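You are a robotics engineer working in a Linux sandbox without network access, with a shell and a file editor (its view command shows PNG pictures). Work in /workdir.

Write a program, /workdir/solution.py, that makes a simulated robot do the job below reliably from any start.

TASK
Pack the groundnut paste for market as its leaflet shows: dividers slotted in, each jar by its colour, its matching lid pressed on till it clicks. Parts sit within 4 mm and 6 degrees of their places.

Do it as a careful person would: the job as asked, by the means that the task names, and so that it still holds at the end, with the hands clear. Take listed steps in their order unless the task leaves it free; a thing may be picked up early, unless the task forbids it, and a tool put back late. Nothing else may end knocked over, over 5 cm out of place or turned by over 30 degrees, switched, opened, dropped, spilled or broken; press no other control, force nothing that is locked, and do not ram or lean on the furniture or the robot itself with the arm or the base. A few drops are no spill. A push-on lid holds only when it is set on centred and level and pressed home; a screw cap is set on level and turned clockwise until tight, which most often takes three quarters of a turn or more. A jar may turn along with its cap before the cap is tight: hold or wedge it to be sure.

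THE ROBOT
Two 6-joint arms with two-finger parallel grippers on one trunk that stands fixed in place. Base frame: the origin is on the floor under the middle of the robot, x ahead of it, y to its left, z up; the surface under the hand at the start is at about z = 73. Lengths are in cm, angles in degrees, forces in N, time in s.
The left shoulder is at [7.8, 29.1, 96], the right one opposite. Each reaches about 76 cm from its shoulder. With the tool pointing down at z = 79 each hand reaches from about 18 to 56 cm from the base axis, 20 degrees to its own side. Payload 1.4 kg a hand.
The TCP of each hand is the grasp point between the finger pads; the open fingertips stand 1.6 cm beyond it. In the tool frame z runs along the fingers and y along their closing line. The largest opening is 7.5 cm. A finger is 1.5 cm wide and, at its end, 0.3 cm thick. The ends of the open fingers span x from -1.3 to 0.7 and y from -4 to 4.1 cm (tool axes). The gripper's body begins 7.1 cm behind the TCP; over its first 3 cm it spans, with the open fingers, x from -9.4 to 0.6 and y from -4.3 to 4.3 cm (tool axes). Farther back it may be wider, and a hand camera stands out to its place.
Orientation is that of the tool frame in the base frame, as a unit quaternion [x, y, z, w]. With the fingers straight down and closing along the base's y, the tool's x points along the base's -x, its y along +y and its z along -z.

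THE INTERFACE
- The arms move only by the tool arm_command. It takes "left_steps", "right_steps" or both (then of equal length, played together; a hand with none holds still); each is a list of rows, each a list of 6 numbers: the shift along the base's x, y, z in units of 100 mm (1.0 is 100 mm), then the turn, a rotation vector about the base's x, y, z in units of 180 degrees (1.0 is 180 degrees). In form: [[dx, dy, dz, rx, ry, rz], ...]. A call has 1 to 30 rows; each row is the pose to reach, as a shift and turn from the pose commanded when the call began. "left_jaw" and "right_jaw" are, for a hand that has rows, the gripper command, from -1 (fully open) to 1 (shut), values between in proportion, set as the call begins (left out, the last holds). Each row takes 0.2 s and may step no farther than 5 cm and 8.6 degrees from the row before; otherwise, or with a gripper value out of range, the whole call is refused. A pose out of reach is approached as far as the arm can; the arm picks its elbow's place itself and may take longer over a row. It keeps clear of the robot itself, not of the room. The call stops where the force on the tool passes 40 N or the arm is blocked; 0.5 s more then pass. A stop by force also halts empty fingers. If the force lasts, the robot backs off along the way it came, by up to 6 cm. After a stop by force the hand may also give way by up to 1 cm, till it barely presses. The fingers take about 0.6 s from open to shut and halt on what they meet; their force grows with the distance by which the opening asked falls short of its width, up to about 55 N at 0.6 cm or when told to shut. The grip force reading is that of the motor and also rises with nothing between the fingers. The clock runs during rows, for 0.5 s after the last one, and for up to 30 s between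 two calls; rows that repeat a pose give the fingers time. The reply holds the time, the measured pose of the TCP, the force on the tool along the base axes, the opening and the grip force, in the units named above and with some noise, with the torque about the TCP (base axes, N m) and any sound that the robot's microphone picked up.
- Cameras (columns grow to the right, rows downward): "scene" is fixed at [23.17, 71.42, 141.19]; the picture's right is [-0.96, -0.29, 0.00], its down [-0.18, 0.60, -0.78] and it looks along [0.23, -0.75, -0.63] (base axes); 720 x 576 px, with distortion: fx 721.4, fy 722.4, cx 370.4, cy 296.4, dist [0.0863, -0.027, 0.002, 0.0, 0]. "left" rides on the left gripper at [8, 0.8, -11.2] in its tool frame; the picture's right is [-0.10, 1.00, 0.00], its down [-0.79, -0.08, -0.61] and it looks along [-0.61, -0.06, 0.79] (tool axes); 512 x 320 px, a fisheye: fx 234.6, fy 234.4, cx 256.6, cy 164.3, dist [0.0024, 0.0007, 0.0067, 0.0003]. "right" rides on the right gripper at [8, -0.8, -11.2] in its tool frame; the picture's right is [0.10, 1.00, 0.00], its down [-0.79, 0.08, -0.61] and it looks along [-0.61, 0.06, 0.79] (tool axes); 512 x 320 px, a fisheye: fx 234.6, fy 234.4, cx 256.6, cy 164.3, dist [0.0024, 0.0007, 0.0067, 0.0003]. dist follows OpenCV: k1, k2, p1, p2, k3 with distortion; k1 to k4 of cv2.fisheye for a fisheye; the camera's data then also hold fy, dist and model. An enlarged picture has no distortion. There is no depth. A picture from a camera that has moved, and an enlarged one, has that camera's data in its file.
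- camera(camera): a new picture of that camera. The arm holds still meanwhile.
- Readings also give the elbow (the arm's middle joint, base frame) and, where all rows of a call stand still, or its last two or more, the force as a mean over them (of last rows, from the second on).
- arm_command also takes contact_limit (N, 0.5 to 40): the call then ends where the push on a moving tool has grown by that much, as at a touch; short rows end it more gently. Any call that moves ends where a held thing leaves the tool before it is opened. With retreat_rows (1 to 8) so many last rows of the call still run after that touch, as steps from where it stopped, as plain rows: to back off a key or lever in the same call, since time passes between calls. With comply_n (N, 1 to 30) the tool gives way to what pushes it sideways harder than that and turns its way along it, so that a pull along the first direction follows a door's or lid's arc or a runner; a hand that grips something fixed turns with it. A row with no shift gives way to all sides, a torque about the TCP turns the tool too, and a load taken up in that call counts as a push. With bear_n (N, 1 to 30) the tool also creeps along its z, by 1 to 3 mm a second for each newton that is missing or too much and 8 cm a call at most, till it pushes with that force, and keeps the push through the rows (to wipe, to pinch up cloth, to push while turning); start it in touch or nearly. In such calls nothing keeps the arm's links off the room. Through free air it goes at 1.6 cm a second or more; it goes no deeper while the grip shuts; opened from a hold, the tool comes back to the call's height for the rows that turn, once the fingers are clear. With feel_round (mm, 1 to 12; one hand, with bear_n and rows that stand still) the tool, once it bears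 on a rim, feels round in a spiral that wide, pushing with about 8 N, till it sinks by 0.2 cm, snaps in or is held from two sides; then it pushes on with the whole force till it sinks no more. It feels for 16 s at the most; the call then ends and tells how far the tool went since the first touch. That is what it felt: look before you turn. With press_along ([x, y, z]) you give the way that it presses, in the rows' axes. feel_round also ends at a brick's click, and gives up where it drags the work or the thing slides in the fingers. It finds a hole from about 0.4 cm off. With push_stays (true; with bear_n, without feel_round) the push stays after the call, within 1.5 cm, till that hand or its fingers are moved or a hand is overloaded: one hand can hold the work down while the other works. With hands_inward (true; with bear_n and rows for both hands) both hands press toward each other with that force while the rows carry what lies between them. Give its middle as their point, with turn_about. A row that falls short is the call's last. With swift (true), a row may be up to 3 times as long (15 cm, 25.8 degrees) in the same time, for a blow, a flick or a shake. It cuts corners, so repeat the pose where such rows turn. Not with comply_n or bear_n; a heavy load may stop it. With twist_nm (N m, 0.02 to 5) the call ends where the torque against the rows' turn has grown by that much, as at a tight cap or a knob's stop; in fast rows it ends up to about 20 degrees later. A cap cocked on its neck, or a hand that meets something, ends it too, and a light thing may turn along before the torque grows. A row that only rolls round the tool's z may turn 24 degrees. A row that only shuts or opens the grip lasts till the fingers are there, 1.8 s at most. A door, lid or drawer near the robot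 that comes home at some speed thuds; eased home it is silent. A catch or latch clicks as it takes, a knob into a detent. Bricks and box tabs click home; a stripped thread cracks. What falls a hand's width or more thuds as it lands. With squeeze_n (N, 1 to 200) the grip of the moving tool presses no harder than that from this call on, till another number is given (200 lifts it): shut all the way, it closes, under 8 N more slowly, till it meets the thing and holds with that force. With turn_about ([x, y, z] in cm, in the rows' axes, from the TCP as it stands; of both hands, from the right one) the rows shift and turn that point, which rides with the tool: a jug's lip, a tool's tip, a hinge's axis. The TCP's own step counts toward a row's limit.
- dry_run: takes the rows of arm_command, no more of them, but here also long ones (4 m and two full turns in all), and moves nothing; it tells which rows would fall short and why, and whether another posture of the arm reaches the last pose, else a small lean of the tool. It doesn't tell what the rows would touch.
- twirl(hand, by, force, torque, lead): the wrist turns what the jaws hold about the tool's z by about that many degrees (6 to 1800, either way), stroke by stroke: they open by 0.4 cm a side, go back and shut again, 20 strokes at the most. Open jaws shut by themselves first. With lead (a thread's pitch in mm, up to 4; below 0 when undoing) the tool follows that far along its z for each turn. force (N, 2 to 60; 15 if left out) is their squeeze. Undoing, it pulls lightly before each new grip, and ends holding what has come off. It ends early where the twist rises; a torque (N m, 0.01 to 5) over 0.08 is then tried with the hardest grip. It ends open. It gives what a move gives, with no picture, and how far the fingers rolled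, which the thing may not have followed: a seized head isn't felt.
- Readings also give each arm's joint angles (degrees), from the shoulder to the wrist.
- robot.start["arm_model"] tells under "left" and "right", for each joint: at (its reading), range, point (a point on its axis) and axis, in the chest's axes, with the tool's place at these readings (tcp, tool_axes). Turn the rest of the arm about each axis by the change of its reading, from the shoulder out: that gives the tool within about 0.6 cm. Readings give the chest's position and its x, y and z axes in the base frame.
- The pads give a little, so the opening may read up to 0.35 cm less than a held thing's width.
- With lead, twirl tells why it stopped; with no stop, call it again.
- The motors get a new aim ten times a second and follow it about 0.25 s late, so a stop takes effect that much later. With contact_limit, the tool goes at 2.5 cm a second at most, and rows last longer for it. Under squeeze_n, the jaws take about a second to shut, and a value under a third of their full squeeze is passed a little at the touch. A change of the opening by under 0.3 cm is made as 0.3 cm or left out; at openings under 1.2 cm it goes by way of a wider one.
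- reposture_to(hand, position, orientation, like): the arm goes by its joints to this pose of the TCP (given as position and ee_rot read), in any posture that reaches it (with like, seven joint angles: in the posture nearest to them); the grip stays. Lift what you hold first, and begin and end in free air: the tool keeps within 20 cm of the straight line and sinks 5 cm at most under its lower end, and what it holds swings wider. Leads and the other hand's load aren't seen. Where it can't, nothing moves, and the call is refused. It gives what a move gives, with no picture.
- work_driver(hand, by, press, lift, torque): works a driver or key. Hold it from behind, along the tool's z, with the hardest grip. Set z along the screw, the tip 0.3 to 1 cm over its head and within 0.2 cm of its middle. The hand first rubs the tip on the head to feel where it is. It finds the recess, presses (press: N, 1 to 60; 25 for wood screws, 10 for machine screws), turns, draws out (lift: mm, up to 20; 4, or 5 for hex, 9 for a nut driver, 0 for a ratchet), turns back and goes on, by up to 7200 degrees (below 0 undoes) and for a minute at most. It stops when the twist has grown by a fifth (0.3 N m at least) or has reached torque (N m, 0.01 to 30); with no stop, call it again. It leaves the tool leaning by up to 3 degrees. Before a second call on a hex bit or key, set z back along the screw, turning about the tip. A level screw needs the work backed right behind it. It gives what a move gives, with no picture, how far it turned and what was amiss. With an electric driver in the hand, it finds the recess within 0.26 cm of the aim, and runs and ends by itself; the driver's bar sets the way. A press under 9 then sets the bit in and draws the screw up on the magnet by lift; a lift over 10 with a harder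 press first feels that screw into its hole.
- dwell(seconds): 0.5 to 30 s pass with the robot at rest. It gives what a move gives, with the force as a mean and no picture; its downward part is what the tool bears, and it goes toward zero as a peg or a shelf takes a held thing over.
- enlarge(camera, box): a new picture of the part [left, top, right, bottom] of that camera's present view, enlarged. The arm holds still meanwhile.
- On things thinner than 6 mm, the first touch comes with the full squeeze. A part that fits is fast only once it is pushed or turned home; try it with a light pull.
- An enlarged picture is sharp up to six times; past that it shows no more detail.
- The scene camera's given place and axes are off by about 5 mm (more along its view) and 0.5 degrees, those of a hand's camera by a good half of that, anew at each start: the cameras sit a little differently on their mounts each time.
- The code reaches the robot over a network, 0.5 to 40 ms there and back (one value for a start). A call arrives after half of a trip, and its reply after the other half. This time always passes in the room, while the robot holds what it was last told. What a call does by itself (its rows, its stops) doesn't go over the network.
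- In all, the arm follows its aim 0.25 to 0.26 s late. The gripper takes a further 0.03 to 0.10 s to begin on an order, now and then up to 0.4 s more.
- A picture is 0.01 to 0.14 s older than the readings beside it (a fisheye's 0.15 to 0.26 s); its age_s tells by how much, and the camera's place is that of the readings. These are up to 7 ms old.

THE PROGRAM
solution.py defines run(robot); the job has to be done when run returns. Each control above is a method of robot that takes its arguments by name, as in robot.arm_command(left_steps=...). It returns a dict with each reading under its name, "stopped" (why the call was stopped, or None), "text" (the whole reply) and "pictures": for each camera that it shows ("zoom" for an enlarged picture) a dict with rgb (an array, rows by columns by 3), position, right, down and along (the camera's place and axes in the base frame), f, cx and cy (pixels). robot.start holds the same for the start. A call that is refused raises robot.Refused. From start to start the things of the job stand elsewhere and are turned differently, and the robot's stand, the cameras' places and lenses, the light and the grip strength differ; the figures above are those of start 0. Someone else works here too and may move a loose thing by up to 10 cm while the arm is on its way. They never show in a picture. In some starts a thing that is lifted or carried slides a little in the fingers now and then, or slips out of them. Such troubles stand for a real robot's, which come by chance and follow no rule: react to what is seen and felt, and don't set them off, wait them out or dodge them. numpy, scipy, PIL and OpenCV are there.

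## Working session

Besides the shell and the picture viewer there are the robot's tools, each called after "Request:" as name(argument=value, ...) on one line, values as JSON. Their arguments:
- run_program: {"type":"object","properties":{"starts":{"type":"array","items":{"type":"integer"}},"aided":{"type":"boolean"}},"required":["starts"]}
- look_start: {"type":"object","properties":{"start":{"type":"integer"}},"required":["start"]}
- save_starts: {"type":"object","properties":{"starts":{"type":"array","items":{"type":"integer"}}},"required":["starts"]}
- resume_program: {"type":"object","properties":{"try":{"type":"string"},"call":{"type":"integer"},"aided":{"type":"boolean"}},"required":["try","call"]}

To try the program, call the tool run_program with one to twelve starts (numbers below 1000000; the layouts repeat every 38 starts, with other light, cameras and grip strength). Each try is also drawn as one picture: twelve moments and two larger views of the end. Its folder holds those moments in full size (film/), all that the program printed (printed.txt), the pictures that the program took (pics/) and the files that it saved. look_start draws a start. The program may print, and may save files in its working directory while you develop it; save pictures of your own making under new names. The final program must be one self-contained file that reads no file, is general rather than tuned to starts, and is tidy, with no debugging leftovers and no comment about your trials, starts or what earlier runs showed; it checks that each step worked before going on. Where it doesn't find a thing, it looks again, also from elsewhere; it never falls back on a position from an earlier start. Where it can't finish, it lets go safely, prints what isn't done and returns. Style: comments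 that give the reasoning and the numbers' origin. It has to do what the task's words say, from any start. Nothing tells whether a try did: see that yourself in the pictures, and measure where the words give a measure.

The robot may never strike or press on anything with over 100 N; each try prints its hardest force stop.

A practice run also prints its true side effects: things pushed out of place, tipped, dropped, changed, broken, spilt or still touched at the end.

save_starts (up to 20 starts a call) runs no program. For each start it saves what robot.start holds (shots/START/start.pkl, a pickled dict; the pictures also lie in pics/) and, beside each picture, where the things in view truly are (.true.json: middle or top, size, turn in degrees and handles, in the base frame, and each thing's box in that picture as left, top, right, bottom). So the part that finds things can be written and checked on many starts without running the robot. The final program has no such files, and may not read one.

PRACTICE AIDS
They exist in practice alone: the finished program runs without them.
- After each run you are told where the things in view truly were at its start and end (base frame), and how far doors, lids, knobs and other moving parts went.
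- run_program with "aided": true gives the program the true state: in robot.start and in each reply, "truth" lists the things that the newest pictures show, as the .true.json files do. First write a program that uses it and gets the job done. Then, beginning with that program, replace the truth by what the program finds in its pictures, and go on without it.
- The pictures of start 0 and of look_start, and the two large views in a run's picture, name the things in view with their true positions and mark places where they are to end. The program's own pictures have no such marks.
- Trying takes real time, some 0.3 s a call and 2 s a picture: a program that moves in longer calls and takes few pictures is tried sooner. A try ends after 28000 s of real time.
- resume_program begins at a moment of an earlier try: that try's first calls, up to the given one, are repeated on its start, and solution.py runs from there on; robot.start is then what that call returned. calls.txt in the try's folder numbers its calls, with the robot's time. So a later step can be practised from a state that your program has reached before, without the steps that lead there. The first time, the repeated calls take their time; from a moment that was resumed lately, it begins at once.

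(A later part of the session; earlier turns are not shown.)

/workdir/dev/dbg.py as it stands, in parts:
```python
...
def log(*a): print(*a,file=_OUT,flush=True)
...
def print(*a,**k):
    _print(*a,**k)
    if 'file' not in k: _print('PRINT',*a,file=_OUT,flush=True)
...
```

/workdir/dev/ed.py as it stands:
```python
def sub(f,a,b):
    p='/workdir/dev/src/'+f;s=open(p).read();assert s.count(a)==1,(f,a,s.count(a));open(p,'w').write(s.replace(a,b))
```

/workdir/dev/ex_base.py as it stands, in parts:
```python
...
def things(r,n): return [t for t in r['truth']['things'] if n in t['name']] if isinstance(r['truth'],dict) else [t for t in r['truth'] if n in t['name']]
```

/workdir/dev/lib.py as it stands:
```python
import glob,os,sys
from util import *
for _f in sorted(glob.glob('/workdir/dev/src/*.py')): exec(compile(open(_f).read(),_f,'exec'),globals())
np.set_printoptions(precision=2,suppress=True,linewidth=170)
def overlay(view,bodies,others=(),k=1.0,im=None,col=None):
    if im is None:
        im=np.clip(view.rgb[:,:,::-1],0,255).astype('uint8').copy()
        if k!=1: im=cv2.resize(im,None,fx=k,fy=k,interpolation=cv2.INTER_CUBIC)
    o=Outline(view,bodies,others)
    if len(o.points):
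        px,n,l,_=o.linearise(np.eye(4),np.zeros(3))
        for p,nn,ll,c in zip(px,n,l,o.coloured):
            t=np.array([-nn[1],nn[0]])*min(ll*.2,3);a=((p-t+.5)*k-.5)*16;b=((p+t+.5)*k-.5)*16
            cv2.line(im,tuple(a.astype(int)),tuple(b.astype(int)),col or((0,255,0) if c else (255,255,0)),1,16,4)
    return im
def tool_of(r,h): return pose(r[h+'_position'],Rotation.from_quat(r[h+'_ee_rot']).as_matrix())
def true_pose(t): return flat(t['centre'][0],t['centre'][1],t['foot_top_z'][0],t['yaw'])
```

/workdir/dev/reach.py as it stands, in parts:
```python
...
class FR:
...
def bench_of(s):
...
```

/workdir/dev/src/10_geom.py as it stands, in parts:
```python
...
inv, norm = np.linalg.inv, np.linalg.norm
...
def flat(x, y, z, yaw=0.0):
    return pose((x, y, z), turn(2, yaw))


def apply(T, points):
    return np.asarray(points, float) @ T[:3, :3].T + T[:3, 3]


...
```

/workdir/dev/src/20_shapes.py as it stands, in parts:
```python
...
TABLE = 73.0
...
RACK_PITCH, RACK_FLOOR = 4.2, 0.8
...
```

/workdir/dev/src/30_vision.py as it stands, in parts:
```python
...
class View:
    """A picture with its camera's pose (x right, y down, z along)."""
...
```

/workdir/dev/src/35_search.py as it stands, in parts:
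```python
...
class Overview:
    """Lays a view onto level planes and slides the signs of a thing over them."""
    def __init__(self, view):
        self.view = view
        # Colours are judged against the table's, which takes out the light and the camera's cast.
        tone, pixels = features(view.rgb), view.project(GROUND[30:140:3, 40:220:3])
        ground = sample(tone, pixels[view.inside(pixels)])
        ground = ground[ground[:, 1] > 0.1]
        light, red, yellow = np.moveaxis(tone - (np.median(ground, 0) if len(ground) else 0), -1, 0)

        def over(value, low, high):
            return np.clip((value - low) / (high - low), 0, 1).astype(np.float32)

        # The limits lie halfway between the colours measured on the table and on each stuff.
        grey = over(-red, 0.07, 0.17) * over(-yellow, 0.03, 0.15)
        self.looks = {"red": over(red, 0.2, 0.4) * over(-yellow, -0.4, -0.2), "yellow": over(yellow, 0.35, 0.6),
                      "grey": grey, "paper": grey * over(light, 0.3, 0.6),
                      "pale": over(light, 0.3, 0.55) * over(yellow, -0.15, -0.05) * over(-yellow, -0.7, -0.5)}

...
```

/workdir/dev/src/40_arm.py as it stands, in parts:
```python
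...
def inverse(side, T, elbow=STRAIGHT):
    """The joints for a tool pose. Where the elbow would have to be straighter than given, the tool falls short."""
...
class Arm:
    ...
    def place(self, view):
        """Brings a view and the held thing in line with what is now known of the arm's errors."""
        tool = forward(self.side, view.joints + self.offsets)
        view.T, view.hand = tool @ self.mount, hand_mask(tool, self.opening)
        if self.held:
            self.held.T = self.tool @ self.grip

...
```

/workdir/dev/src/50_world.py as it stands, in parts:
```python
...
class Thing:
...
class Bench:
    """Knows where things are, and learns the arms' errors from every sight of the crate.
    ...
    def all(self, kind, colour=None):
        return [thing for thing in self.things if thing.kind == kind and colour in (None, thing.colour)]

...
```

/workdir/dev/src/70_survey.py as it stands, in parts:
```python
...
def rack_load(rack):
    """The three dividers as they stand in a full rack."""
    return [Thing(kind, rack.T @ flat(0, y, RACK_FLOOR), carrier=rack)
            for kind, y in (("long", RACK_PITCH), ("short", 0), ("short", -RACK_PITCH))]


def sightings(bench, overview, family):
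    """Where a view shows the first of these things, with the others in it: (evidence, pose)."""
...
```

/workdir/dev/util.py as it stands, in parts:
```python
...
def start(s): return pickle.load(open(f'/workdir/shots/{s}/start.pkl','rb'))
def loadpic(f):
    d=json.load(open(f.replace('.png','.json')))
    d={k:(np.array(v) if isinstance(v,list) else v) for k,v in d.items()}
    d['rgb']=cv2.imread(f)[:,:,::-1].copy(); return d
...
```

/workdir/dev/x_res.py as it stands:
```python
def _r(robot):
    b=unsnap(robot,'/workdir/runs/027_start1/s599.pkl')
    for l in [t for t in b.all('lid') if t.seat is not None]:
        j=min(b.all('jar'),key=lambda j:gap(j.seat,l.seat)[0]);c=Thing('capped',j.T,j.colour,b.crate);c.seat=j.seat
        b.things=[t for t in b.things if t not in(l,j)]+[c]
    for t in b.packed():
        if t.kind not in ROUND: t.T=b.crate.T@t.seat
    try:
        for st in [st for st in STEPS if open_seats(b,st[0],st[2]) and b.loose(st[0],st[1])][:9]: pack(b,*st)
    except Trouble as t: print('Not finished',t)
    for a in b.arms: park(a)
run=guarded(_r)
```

View /workdir/dev/v/a.png

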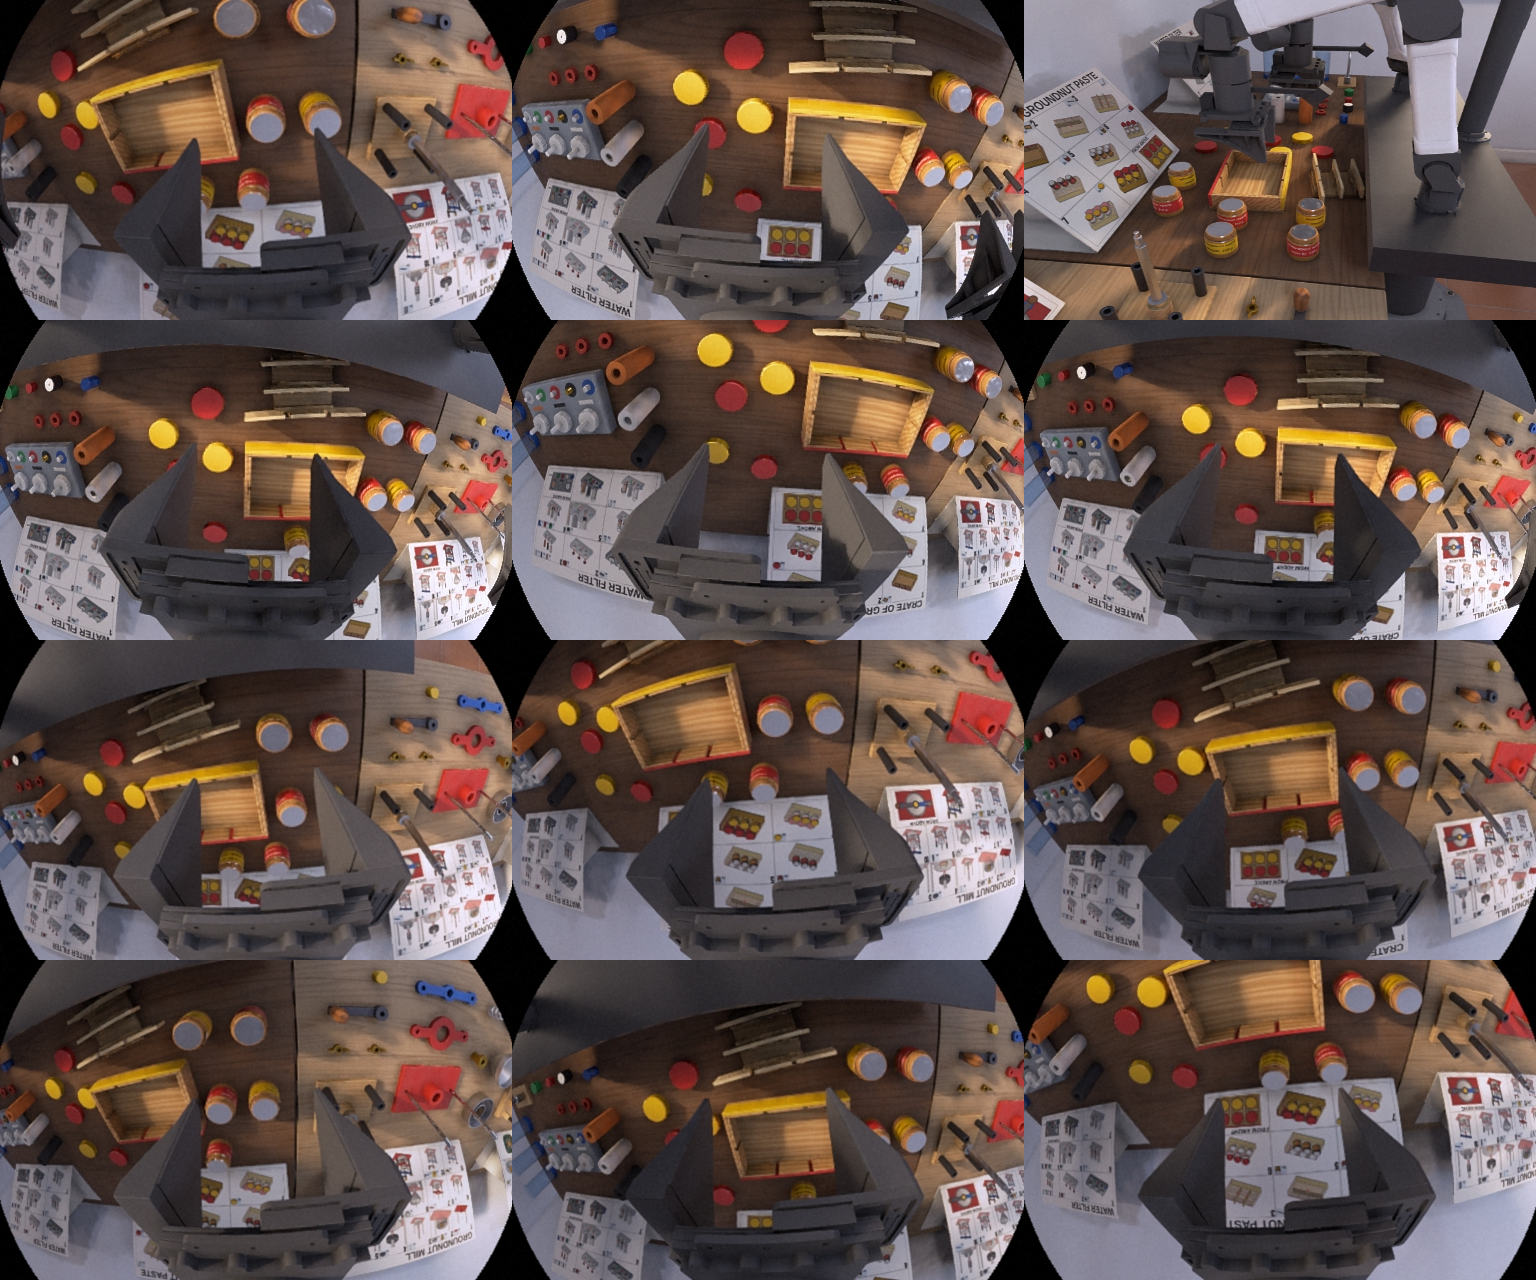

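```bash
cd /workdir/dev; cat sv5.py; ls ../runs | tr '\n' ' '; ls ../runs/022_start6 ../runs/023_start6 2>/dev/null | head
```

```text
from lib import *
R=pickle.load(open('r1.pkl','rb'))+pickle.load(open('r2.pkl','rb'))
P=[]
for k in ROUND:
    g=[r for r in R if r[1]==k and r[8]<4];b=[r for r in R if r[1]==k and r[8]>=4]
    P.append(plot([([r[4] for r in g],[r[5] for r in g],(0,160,0),0),([r[4] for r in b],[r[5] for r in b],(0,0,255),0)],title=k+' likeness/score'))
bad=sorted([r for r in R if r[10] is not None],key=lambda r:-r[4]*r[5])[:24];ims=[]
for r in bad:
    im=cv2.resize(r[10],(130,130));cv2.putText(im,f'{r[0]} {r[4]:.2f} {r[5]:.2f} {r[3]}',(1,10),0,.38,(0,255,0));ims.append(im)
sheet(ims,8,'v/b.png');sheet([np.hstack(P),cv2.imread('v/b.png')],1,'v/a.png')
003_start1 004_start0 005_start0 006_start0 006_start3 007_start3 008_start3 009_start0 010_start28 010_start34 011_start28 011_start34 012_start0 012_start3 013_start3 014_start3 015_start3 015_start5 016_start3 016_start5 017_start3 017_start6 018_start3 018_start6 019_start3 020_start3 020_start6 021_start44 021_start49 021_start53 021_start59 021_start60 021_start62 021_start64 021_start74 023_start0 023_start21 023_start3 023_start5 024_start0 024_start21 024_start3 024_start5 025_start0 025_start1 025_start2 025_start21 025_start3 025_start5 026_start0 026_start1 026_start2 026_start21 026_start4 026_start7 027_start0 027_start1 027_start2 027_start4 027_start5 027_start7 028_start1 029_start0 029_start2 029_start4 029_start5 029_start7 029_start9 030_start15 030_start24 030_start26 030_start31 031_start24 032_start24 033_start13 033_start24 033_start25 033_start26 033_start31 033_start33 033_start4 033_start6 034_start6 035_start6 
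```

```bash
cd /workdir/dev; cat > rk.py <<'E'
from reach import *
import lib,multiprocessing as mp
lib.note=lambda *a:None
def load(d):
    s=int(d.split('start')[1]);f=min(glob.glob(d+'/s[0-9]*.pkl'),key=lambda f:int(f.split('/s')[-1][:-4]));D=pickle.load(open(f,'rb'))
    b=Bench(FR(start(s%38)));b.state[:]=D['state']
    for a,x in zip(b.arms,D['arms']): a.mount,a.given_mount=x[2],x[3]
    b.things=[Thing(k,T,c) for k,T,c,_,_ in D['things'] if k in('crate','leaflet')];b.crate=b.things[0];V=[]
    for p in sorted(glob.glob(d+'/pics/*.png')):
        n,c=os.path.basename(p)[:-4].split('_')
        if c in('left','right') and 0<int(n)<=D['n']:
            a=b.arms[c=='right'];v=View(loadpic(p));v.joints=inverse(a.side,v.T@inv(a.given_mount));a.place(v);V.append(Overview(v))
    return s,b,V
def one(d):
    s,b,V=load(d);t=bench_of(s%38);L=t.all('long')[0].T
    m=Thing('rack',flat(0,0,TABLE));fam=[m]+rack_load(m);o=''
    for v in V[:6]:
        S=sightings(b,v,fam);o+=' | '+' '.join(f"{e:.2f}{'' if norm((apply(T,(0,RACK_PITCH,0))-L[:3,3])[:2])<2.5 and norm(T[:2,3]-t.all('rack')[0].T[:2,3])<2.5 else 'X'}" for e,T in S)
    return d.split('/')[-1]+o
if __name__=='__main__':
    ds=[d for d in sorted(glob.glob('/workdir/runs/0[23]*')) if glob.glob(d+'/s[0-9]*.pkl') and os.path.exists(d+'/pics/000_left.png') and len(glob.glob(d+'/pics/0[0-5]*_left.png'))>2]
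    ds=list({d.split('start')[1]:d for d in ds}.values())
    with mp.Pool(2) as p:
        for r in p.imap(one,ds): print(r,flush=True)
E
time python3 rk.py
```

```text
029_start0 | 0.98 | 0.99 | 0.99
026_start21 | 0.97 0.18X | 0.88 0.08X | 0.37X | 0.98 0.18X
025_start3 | 0.98 | 0.99 |  | 0.56
029_start5 | 0.91 | 0.60 0.24X | 0.98 0.26X 0.14X
027_start1 | 0.99 | 0.64 | 0.95
029_start2 | 0.65 0.34X | 0.90 0.41X | 0.96 0.68X
029_start7 | 0.96 | 0.95 | 0.96
029_start9 | 0.98 0.13X | 1.00 0.07X | 0.98
030_start15 | 0.86 | 0.78 | 0.86
033_start24 | 0.95 | 0.91 | 0.91
033_start26 | 0.84 | 0.89 | 0.85 | 0.98 | 0.94
033_start13 | 0.86 | 0.89 | 0.80
033_start25 | 1.00 | 0.99 | 1.00
033_start33 | 0.93 | 0.94 | 0.90
033_start6 |  |  | 0.15X | 0.07X |  | 
real	1m37.727s
user	2m51.115s
sys	0m4.524s
```

```bash
cd /workdir/dev; cat > t_ed.py <<'E'
from ed import sub
sub('35_search.py','''        grey = over(-red, 0.07, 0.17) * over(-yellow, 0.03, 0.15)
''','''        grey = over(-red, 0.07, 0.17) * over(-yellow, 0.03, 0.15)
        # In the robot's shadow a board is still a thin line that is lighter than what lies beside it.
        lighter = np.maximum(light, cv2.morphologyEx(light, cv2.MORPH_TOPHAT, np.ones((9, 9))) * 1.2)
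''')
sub('35_search.py','''"pale": over(light, 0.3, 0.55)''','''"pale": over(lighter, 0.3, 0.55)''')
E
python3 t_ed.py; time python3 rk.py
```

```text
029_start0 | 0.99 | 0.99 | 0.99
026_start21 | 0.98 0.21X | 0.92 0.09X | 0.38X | 0.99 0.19X
025_start3 | 1.00 | 1.00 |  | 0.57
029_start5 | 0.99 0.13 | 0.79 0.25X | 1.00 0.25X 0.14X
027_start1 | 0.99 | 0.69 | 0.97
029_start2 | 0.72 0.41X | 0.94 0.43X | 0.97 0.72X
029_start7 | 0.99 | 0.99 | 0.99
029_start9 | 0.98 0.14X | 1.00 0.08X | 0.99
030_start15 | 0.95 | 0.88 | 0.92
033_start24 | 0.99 | 0.98 | 0.98
033_start26 | 0.97 | 0.98 0.09X | 0.97 | 0.98 | 0.95
033_start13 | 0.96 | 1.00 | 0.97
033_start25 | 1.00 | 1.00 | 1.00
033_start33 | 0.96 | 0.97 | 0.94
033_start6 | 0.87 0.19X |  | 0.17X 0.61 | 0.84 0.07X |  | 0.64
real	1m39.731s
user	2m50.233s
sys	0m6.954s
```

```bash
cd /workdir/runs; grep -l "left the tool" */log.txt */printed.txt */calls.txt 2>/dev/null; grep -h TROUBLE 02[5-9]*/log.txt 030*/log.txt | sed 's/\[.*//' | sort | uniq -c | sort -rn | head -20; cd ../dev; cat > sc.py <<'E'
import glob,re,collections,numpy as np,sys
S=collections.defaultdict(list)
for f in glob.glob('/workdir/runs/029*/log.txt')+glob.glob('/workdir/runs/03[0-9]*/log.txt')+glob.glob('/workdir/runs/0[4-9]*/log.txt'):
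    if f.split('/')[-2] in('033_start25','030_start24','033_start33','033_start6'): continue
    for m in re.finditer(r'\] (.*?) score (\S+) n (\d+)',open(f).read()): S[re.sub('red |yellow ','',m[1])].append(float(m[2]))
for k,v in S.items(): print(k,len(v),np.percentile(v,[0,1,5,25,50]).round(2))
E
python3 sc.py
```

```text
029_start9/log.txt
033_start25/log.txt
029_start9/printed.txt
033_start25/printed.txt
     23 TROUBLE the crate is not where it was 
     13 TROUBLE the red jar is not where it was 
     12 TROUBLE a short divider is out of reach 
     11 TROUBLE the yellow jar is not where it was 
      8 TROUBLE the red lid is not where it was 
      7 TROUBLE no hold of the short divider reaches its place 
      6 TROUBLE the short divider is not seen in the fingers 
      6 TROUBLE the long divider is not seen in the fingers 
      5 TROUBLE the right arm was stopped: stopped in row 11 (right hand): the arm was blocked; the commanded pose is now the measured one 
      3 TROUBLE the left arm was stopped: stopped in row 9 (left hand): the arm was blocked (hand on the other arm); the commanded pose is now the measured one 
      2 TROUBLE the red lid needs another hold 
      1 TROUBLE the yellow jar sticks 0.6 cm over its place 
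      1 TROUBLE the right arm was stopped: stopped in row 7 (right hand): the arm was blocked (hand on something outside); the commanded pose is now the measured one 
      1 TROUBLE the right arm was stopped: stopped in row 20 (right hand): the arm was blocked; the commanded pose is now the measured one 
      1 TROUBLE the right arm was stopped: stopped in row 15 (right hand): the arm was blocked; the commanded pose is now the measured one 
      1 TROUBLE the red lid does not go on its jar 
      1 TROUBLE the red jar sticks 0.7 cm over its place 
      1 TROUBLE the long divider needs another hold 
      1 TROUBLE the long divider does not enter its slots 
      1 TROUBLE the left arm was stopped: stopped in row 8 (left hand): the held thing left the tool; the commanded pose is now the measured one 
spot crate 110 [0.14 0.16 0.26 0.5  0.62]
fingers 28 [0.53 0.53 0.54 0.57 0.59]
crate0 1834 [0.51 0.58 0.64 0.72 0.78]
rack 43 [0.76 0.76 0.77 0.8  0.83]
long divider 43 [0.66 0.66 0.73 0.87 0.9 ]
held long divider 98 [0.4  0.44 0.57 0.69 0.74]
short divider 88 [0.62 0.62 0.69 0.77 0.81]
held short divider 122 [0.46 0.51 0.58 0.67 0.71]
jar 799 [0.   0.12 0.37 0.5  0.58]
held jar 342 [0.49 0.52 0.56 0.62 0.66]
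lid 368 [0.   0.   0.47 0.74 0.81]
held lid 401 [0.16 0.44 0.52 0.67 0.75]
jar with its lid 163 [0.21 0.31 0.43 0.55 0.61]
crate1 6 [0.57 0.57 0.59 0.64 0.64]
crate2 2 [0.68 0.68 0.68 0.7  0.71]
lid of jar with its lid 93 [0.59 0.59 0.66 0.71 0.75]
```

```bash
cd /workdir/dev; ls; wc -l src/*.py; cat mk.sh; cat res.sh
```

```text
ab.py
c1.py
c2.py
c3.py
cal1.pkl
cal1.py
cal2.py
cal3.py
cam0.py
d1.py
dbg.py
dbg_old.py
drift.py
dry.py
e0.py
e1.py
e10.py
e11.py
e12.py
e13.py
e2.py
e20.pkl
e20.py
e21.py
e22.py
e23.pkl
e23.py
e24.py
e25.py
e3.py
e4.py
e5.py
e6.py
e7.py
e8.py
e9.py
ed.py
ex_base.py
ex_kin.py
fg1.py
fits.pkl
fs.py
geo1.py
geo2.py
jl.py
jumps.py
k1.py
kin0.py
kin1.py
lg.py
lib.py
mk.sh
o1
o2
off.py
old_skills.py
ov.py
p.py
p1.py
r1.pkl
r2.pkl
r2.py
r3.py
r4.py
r5.py
r6.py
r7.py
r8.py
reach.out
reach.py
reach2.py
res.sh
rk.py
sc.py
sh.py
sm.py
src
src_bak1
src_bak2
src_bak3
src_bak4
sv0.py
sv1.py
sv2.py
sv3.py
sv3b.py
sv4.py
sv5.py
t1.py
t2.py
t3.py
t4.py
t5.py
t6.py
t7.py
t8.py
t_ed.py
top.py
top2.py
util.py
v
x_ab.py
x_e.py
x_res.py
    21 src/00_head.py
   190 src/10_geom.py
   124 src/20_shapes.py
   258 src/30_vision.py
   103 src/35_search.py
   225 src/40_arm.py
   167 src/50_world.py
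   154 src/60_plan.py
   257 src/70_survey.py
   328 src/80_skills.py
   213 src/85_fetch.py
   155 src/90_job.py
  2195 total
#!/bin/bash
cd /workdir/dev; cat src/*.py "$@" > ../solution.py; python3 -m py_compile ../solution.py
#!/bin/bash
# res.sh run_start call [nsteps]: build a solution that resumes from a snapshot
cat > /workdir/dev/x_res.py <<F
def _r(robot):
    b=unsnap(robot,'/workdir/runs/$1/s$2.pkl')
    for l in [t for t in b.all('lid') if t.seat is not None]:
        j=min(b.all('jar'),key=lambda j:gap(j.seat,l.seat)[0]);c=Thing('capped',j.T,j.colour,b.crate);c.seat=j.seat
        b.things=[t for t in b.things if t not in(l,j)]+[c]
    for t in b.packed():
        if t.kind not in ROUND: t.T=b.crate.T@t.seat
    try:
        for st in [st for st in STEPS if b.open_seats(st[0],st[2]) and b.loose(st[0],st[1])][:${3:-9}]: pack(b,*st)
    except Trouble as t: print('Not finished',t)
    for a in b.arms: park(a)
run=guarded(_r)
F
/workdir/dev/mk.sh dbg.py x_res.py
```

```bash
cd /workdir/dev/src; cat 00_head.py 10_geom.py 20_shapes.py
```

```text
"""Pack a market crate of groundnut paste as its leaflet shows.

The order is the leaflet's: the long divider, the two short ones, the red jars
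along the red wall, the yellow jars along the yellow wall, the red lids, the
yellow lids.

The slots leave 1 mm of play, while the hands truly lie up to 1 cm and 6 degrees
from their readings. So the scene camera only gives a rough map, and every grasp
and every setting down is steered by the hand's own camera, which sees the held
part and its place in one picture. Lengths are in cm and angles in degrees.
"""
import contextlib
import copy
import itertools

import cv2
import numpy as np
from scipy.optimize import linear_sum_assignment
from scipy.spatial import ConvexHull
from scipy.spatial.transform import Rotation


# ---------------------------------------------------------------------------
# Rigid poses, as 4 x 4 matrices
# ---------------------------------------------------------------------------

UP = np.array([0.0, 0.0, 1.0])
inv, norm = np.linalg.inv, np.linalg.norm


def sin(angle):
    return np.sin(np.radians(angle))


def cos(angle):
    return np.cos(np.radians(angle))


def wrap(angle):
    return (angle + 180.0) % 360.0 - 180.0


def bearing(v):
    return np.degrees(np.arctan2(v[1], v[0]))


def toward(angle):
    return np.array([cos(angle), sin(angle), 0.0])


def unit(v):
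    return v / np.maximum(norm(v, axis=-1, keepdims=True), 1e-9)


def turn(axis, angle):
    """Rotation matrix about the x, y or z axis (0, 1 or 2)."""
    i, j = (axis + 1) % 3, (axis + 2) % 3
    R = np.eye(3)
    R[i, i] = R[j, j] = cos(angle)
    R[j, i] = sin(angle)
    R[i, j] = -R[j, i]
    return R


def rotation(vector):
    return Rotation.from_rotvec(vector, degrees=True).as_matrix()


def rotvec(R):
    return Rotation.from_matrix(R).as_rotvec(degrees=True)


def pose(p=(0, 0, 0), R=np.eye(3)):
    T = np.eye(4)
    T[:3, :3], T[:3, 3] = R, p
    return T


def flat(x, y, z, yaw=0.0):
    return pose((x, y, z), turn(2, yaw))


def apply(T, points):
    return np.asarray(points, float) @ T[:3, :3].T + T[:3, 3]


def shifted(T, shift):
    return pose(shift) @ T


def raised(T, height):
    return shifted(T, UP * height)


def yaw_of(T):
    return bearing(T[:3, 0])


def tilt_of(T):
    return np.degrees(np.arccos(np.clip(T[2, 2], -1, 1)))


def twist(v, pivot):
    """The motion that turns by v[:3] about the pivot and shifts by v[3:]."""
    R = rotation(v[:3])
    return pose(pivot + v[3:] - R @ pivot, R)


def between(A, B, t):
    R = rotation(t * rotvec(B[:3, :3] @ A[:3, :3].T)) @ A[:3, :3]
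    return pose(A[:3, 3] + t * (B[:3, 3] - A[:3, 3]), R)


def gap(A, B):
    """Distance and angle between two poses."""
    return norm(B[:3, 3] - A[:3, 3]), norm(rotvec(B[:3, :3] @ A[:3, :3].T))


def righting(axis):
    """The smallest rotation that sets this axis upright."""
    about = np.cross(axis, UP)
    return rotation(unit(about) * np.degrees(np.arctan2(norm(about), axis[2])))


# ---------------------------------------------------------------------------
# Solids: each can be hit by rays and can list points along its edges
# ---------------------------------------------------------------------------

EDGE_STEP = 0.45


class Block:
    """A convex solid with flat faces, whose edges are rounded by `bevel`.

    With a `seam` of 1 or -1 its top or bottom face joins another block without a visible edge.
    """

    def __init__(self, corners, stuff, bevel=0.0, seam=0):
        self.corners = np.array(corners, float)
        self.stuff = self.top = stuff
        self.planes = np.unique(ConvexHull(self.corners).equations.round(6), axis=0)
        on = abs(self.corners @ self.planes[:, :3].T + self.planes[:, 3]) < 1e-4
        rows = []
        for a, b in itertools.combinations(range(len(self.corners)), 2):
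            faces = self.planes[on[a] & on[b], :3]
            if len(faces) == 2 and faces[0] @ faces[1] < 0.9 and (faces[:, 2] * seam).max() < 0.9:
                span = self.corners[b] - self.corners[a]
                n = round(norm(span) / EDGE_STEP)
                # Only the short edges across a board tell where it ends, so they count threefold.
                spots = (np.arange(n) + 0.5) / n if n > 1 else (0.28, 0.5, 0.72)
                rows += [(self.corners[a] + span * spot, unit(span), *faces, np.full(3, bevel)) for spot in spots]
        self._edges = np.array(rows).transpose(1, 0, 2)

    def edges(self, eye):
        """Points, tangents, the normals of the two faces that meet there, and the rounding."""
        return self._edges

    def hit(self, eye, rays):
        """Distance along each ray to the solid (inf for a miss), and the normal there."""
        slope = rays @ self.planes[:, :3].T
        slope[abs(slope) < 1e-9] = 1e-9
        t = -(self.planes[:, :3] @ eye + self.planes[:, 3]) / slope
        entries = np.where(slope < 0, t, -np.inf)
        enter, leave = entries.max(1), np.where(slope > 0, t, np.inf).min(1)
        return np.where((enter < leave) & (enter > 0), enter, np.inf), self.planes[entries.argmax(1), :3]

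    def distance(self, points):
        return (points @ self.planes[:, :3].T + self.planes[:, 3]).max(1)


def box(xs, ys, zs, stuff, bevel=0.0, seam=0):
    return Block(list(itertools.product(xs, ys, zs)), stuff, bevel, seam)


class Drum:
    """An upright cylinder round the z axis."""

    def __init__(self, radius, zs, stuff, top=None, bevel=(0.0, 0.0)):
        self.radius, self.zs, self.stuff, self.top, self.bevel = radius, zs, stuff, top or stuff, bevel
        self.corners = np.array(list(itertools.product((-radius, radius), (-radius, radius), zs)))

    def edges(self, eye):
        around = np.array([toward(a) for a in np.arange(0, 360, 9)])
        rows = [(self.radius * n + z * UP, np.cross(UP, n), n, sign * UP, np.full(3, bevel))
                for z, sign, bevel in zip(self.zs, (-1, 1), self.bevel) for n in around]
        if norm(eye[:2]) > self.radius:
            half = np.degrees(np.arccos(self.radius / norm(eye[:2])))
            count = round((self.zs[1] - self.zs[0]) / EDGE_STEP)
            for n in (toward(bearing(eye) + half), toward(bearing(eye) - half)):
                for i in range(count):
                    z = self.zs[0] + (self.zs[1] - self.zs[0]) * (i + 0.5) / count
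                    rows.append((self.radius * n + z * UP, UP, n, n, np.zeros(3)))
        return np.array(rows).transpose(1, 0, 2)

    def hit(self, eye, rays):
        a = np.maximum((rays[:, :2] ** 2).sum(1), 1e-12)
        b = rays[:, :2] @ eye[:2]
        square = b * b - a * (eye[:2] @ eye[:2] - self.radius ** 2)
        root = np.sqrt(np.maximum(square, 0))
        climb = np.where(abs(rays[:, 2]) < 1e-9, 1e-9, rays[:, 2])
        caps = (np.array(self.zs)[:, None] - eye[2]) / climb
        side, cap = (-b - root) / a, caps.min(0)
        enter, leave = np.maximum(side, cap), np.minimum((-b + root) / a, caps.max(0))
        normal = np.where((cap > side)[:, None], -np.sign(climb)[:, None] * UP,
                          unit((eye + rays * side[:, None]) * [1, 1, 0]))
        return np.where((square > 0) & (enter < leave) & (enter > 0), enter, np.inf), normal

    def distance(self, points):
        return np.maximum(norm(points[:, :2], axis=1) - self.radius,
                          np.maximum(self.zs[0] - points[:, 2], points[:, 2] - self.zs[1]))


# ---------------------------------------------------------------------------
# The things of the job. Their sizes were measured in enlarged pictures.
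# ---------------------------------------------------------------------------

TABLE = 73.0
# The crate: x runs along it, y toward its red wall, z up from the table.
CRATE_X, CRATE_Y, RIM = 10.7, 7.4, 4.6
WALL, LINER, FLOOR, SLOT = 0.6, 0.5, 0.8, 0.8
CROSS_X = 3.3           # the short dividers' slots lie this far from the middle
CELL_X, CELL_Y = 6.6, 3.3
# Dividers: x runs along them, z up from their lower edge.
LONG, SHORT, BOARD, BOARD_H = 20.0, 13.4, 0.6, 3.6
LENGTH = {"long": LONG, "short": SHORT}
RACK_PITCH, RACK_FLOOR = 4.2, 0.8
JAR_R, JAR_H, NECK_R, FOIL_R, SHOULDER, LABEL = 2.7, 6.2, 2.35, 2.17, 4.95, (1.3, 4.55)
LID_R, LID_H = 2.7, 1.6
LID_SEAT = 5.0          # a lid that is home has its lower edge at the jar's shoulder
# The leaflet is an A3 sheet that leans back by 30 degrees; x runs away from the robot.
LEAFLET_Y, LEAFLET_BACK, LEAFLET_H = 21.0, 15.0, 26.0

# Each stuff's colour as log(R/G) and log(G/B): these hardly change with the
# light, and only the difference between two stuffs is ever used.
STUFFS = {
    "table": (0.28, 0.10), "wood": (0.30, 0.35), "pale": (0.20, 0.30), "red": (1.15, -0.15),
    "yellow": (0.25, 1.45), "paste": (0.48, 0.75), "foil": (0.0, -0.15), "dark": (0.0, -0.15),
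    "paper": (0.0, -0.1), "hidden": (0.0, 0.0),
}
STUFF_ID = {name: i for i, name in enumerate(STUFFS)}
CHROMA = np.array(list(STUFFS.values()))


def crate_shape():
    x, y, zs = CRATE_X - WALL, CRATE_Y - WALL, (FLOOR, RIM)
    parts = [box((-CRATE_X, CRATE_X), (-CRATE_Y, CRATE_Y), (0, FLOOR), "wood", 0.05)]
    for s, paint in ((1, "red"), (-1, "yellow")):
        parts.append(box((-CRATE_X, CRATE_X), (s * y, s * CRATE_Y), zs, paint, 0.05))
        parts.append(box((s * x, s * CRATE_X), (-y, y), zs, "wood", 0.05))
        for xs in ((-x, -CROSS_X - SLOT / 2), (-CROSS_X + SLOT / 2, CROSS_X - SLOT / 2), (CROSS_X + SLOT / 2, x)):
            parts.append(box(xs, (s * (y - LINER), s * y), zs, "wood", 0.1))
        for ys in ((LINER - y, -SLOT / 2), (SLOT / 2, y - LINER)):
            parts.append(box((s * (x - LINER), s * x), ys, zs, "wood", 0.1))
    return parts


def divider_shape(length, stuff="pale"):
    """The long one is notched twice from above, a short one once from below."""
    ys, half, end = (-BOARD / 2, BOARD / 2), BOARD_H / 2, length / 2
    notches, whole, cut, side = ((-CROSS_X, CROSS_X), (0, half), (half, BOARD_H), 1) if length == LONG else \
        ((0,), (half, BOARD_H), (0, half), -1)
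    stops = [-end] + [x + s * SLOT / 2 for x in notches for s in (-1, 1)] + [end]
    teeth = [box(xs, ys, cut, stuff, seam=-side) for xs in zip(stops[::2], stops[1::2])]
    return [box((-end, end), ys, whole, stuff, seam=side)] + teeth


def jar_shape(colour):
    return [Drum(JAR_R, (0, LABEL[0]), "paste", bevel=(0.15, 0)), Drum(JAR_R, LABEL, colour),
            Drum(JAR_R, (LABEL[1], SHOULDER), "paste", bevel=(0, 0.2)),
            Drum(NECK_R, (SHOULDER, JAR_H - 0.01), "paste", bevel=(0, 0.2)),
            Drum(FOIL_R, (JAR_H - 0.01, JAR_H), "paste", "foil")]


def lid_shape(colour):
    return [Drum(LID_R, (0, LID_H), colour, bevel=(0.05, 0.1))]


def capped_shape(colour):
    return jar_shape(colour)[:3] + [Drum(LID_R, (LID_SEAT, LID_SEAT + LID_H), colour, bevel=(0.05, 0.1))]


def rack_shape():
    rails = [box((-5, 5), (k * RACK_PITCH + s * 0.4, k * RACK_PITCH + s * 0.9), (RACK_FLOOR, 1.8), "table")
             for k in (-1, 0, 1) for s in (-1, 1)]
    return [box((-5, 5), (-5.5, 5.5), (0, RACK_FLOOR), "table")] + rails


CRATE = crate_shape()
LEAFLET = [Block([(x, s * LEAFLET_Y, z) for x, z in ((0, 0), (LEAFLET_BACK, 0), (LEAFLET_BACK, LEAFLET_H))
                  for s in (-1, 1)], "paper")]
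SHAPES = {"crate": lambda _: CRATE, "leaflet": lambda _: LEAFLET, "rack": lambda _: rack_shape(),
          "long": lambda _: divider_shape(LONG), "short": lambda _: divider_shape(SHORT),
          "jar": jar_shape, "lid": lid_shape, "capped": capped_shape,
          # Only for planning: a piece of the crate's wall, and the room that all jars will take up.
          "wall": lambda _: [], "load": lambda _: []}
ROUND = ("jar", "lid", "capped")
# Plainer solids, for keeping clear of things.
HULLS = {
    "crate": [box((-CRATE_X, CRATE_X), (-CRATE_Y, CRATE_Y), (0, FLOOR), "wood")]
    + [box((-CRATE_X, CRATE_X), (s * CRATE_Y, s * (CRATE_Y - WALL - LINER)), (0, RIM), "wood") for s in (-1, 1)]
    + [box((s * CRATE_X, s * (CRATE_X - WALL - LINER)), (-CRATE_Y, CRATE_Y), (0, RIM), "wood") for s in (-1, 1)],
    "leaflet": LEAFLET,
    "rack": [box((-5, 5), (-5.5, 5.5), (0, 1.8), "wood")],
    "long": [box((-LONG / 2, LONG / 2), (-BOARD / 2, BOARD / 2), (0, BOARD_H), "pale")],
    "short": [box((-SHORT / 2, SHORT / 2), (-BOARD / 2, BOARD / 2), (0, BOARD_H), "pale")],
    "jar": [Drum(JAR_R, (0, JAR_H), "paste")],
    "lid": [Drum(LID_R, (0, LID_H), "paste")],
    "capped": [Drum(JAR_R, (0, LID_SEAT + LID_H), "paste")],
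    "wall": [box((-1, 1), (-0.5, 0.5), (0, RIM), "wood")],
    "load": [box((-CELL_X - JAR_R, CELL_X + JAR_R), (-CELL_Y - JAR_R, CELL_Y + JAR_R), (0, FLOOR + LID_SEAT + LID_H), "paste")],
}


def finger_shape(side, stuff, grow=0.0):
    """A finger in tool axes with its pad on the plane y = 0, as a tip and a root.

    Each level gives z, the far end of the finger along x, and its thickness. A mask
    is grown all round, except for the gap through which a divider's far end shows.
    """
    levels = [(1.55, -0.4, 0.25, -1), (-1.3, -3.1, 0.8, 0), (-5.3, -8.0, 2.4, 2.7), (-6.4, -9.2, 2.4, 2.7)]
    rings = [[(x, side * y, z + (grow if z > 0 else 0)) for x in (0.65 + grow, back - grow) for y in (inner * grow, thick + grow)]
             for z, back, thick, inner in levels]
    return [Block(rings[0] + rings[1], stuff), Block(rings[1] + rings[2] + rings[3], stuff)]


PINCH = (0.0, 0.0, 0.8)     # where the pads meet what they hold
FINGERS = {side: finger_shape(side, "dark") for side in (-1, 1)}
FINGER_MASKS = {side: finger_shape(side, "hidden", 0.15) for side in (-1, 1)}
PALM_MASK = [box((-9.4, 0.9), (-6.4, 6.4), (-25, -6.0), "hidden")]


def hand_mask(tool, opening):
    """The bodies by which a hand hides things from its own camera."""
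    return [(tool, PALM_MASK)] + [(tool @ pose((0, s * opening / 2, 0)), FINGER_MASKS[s]) for s in (-1, 1)]
```

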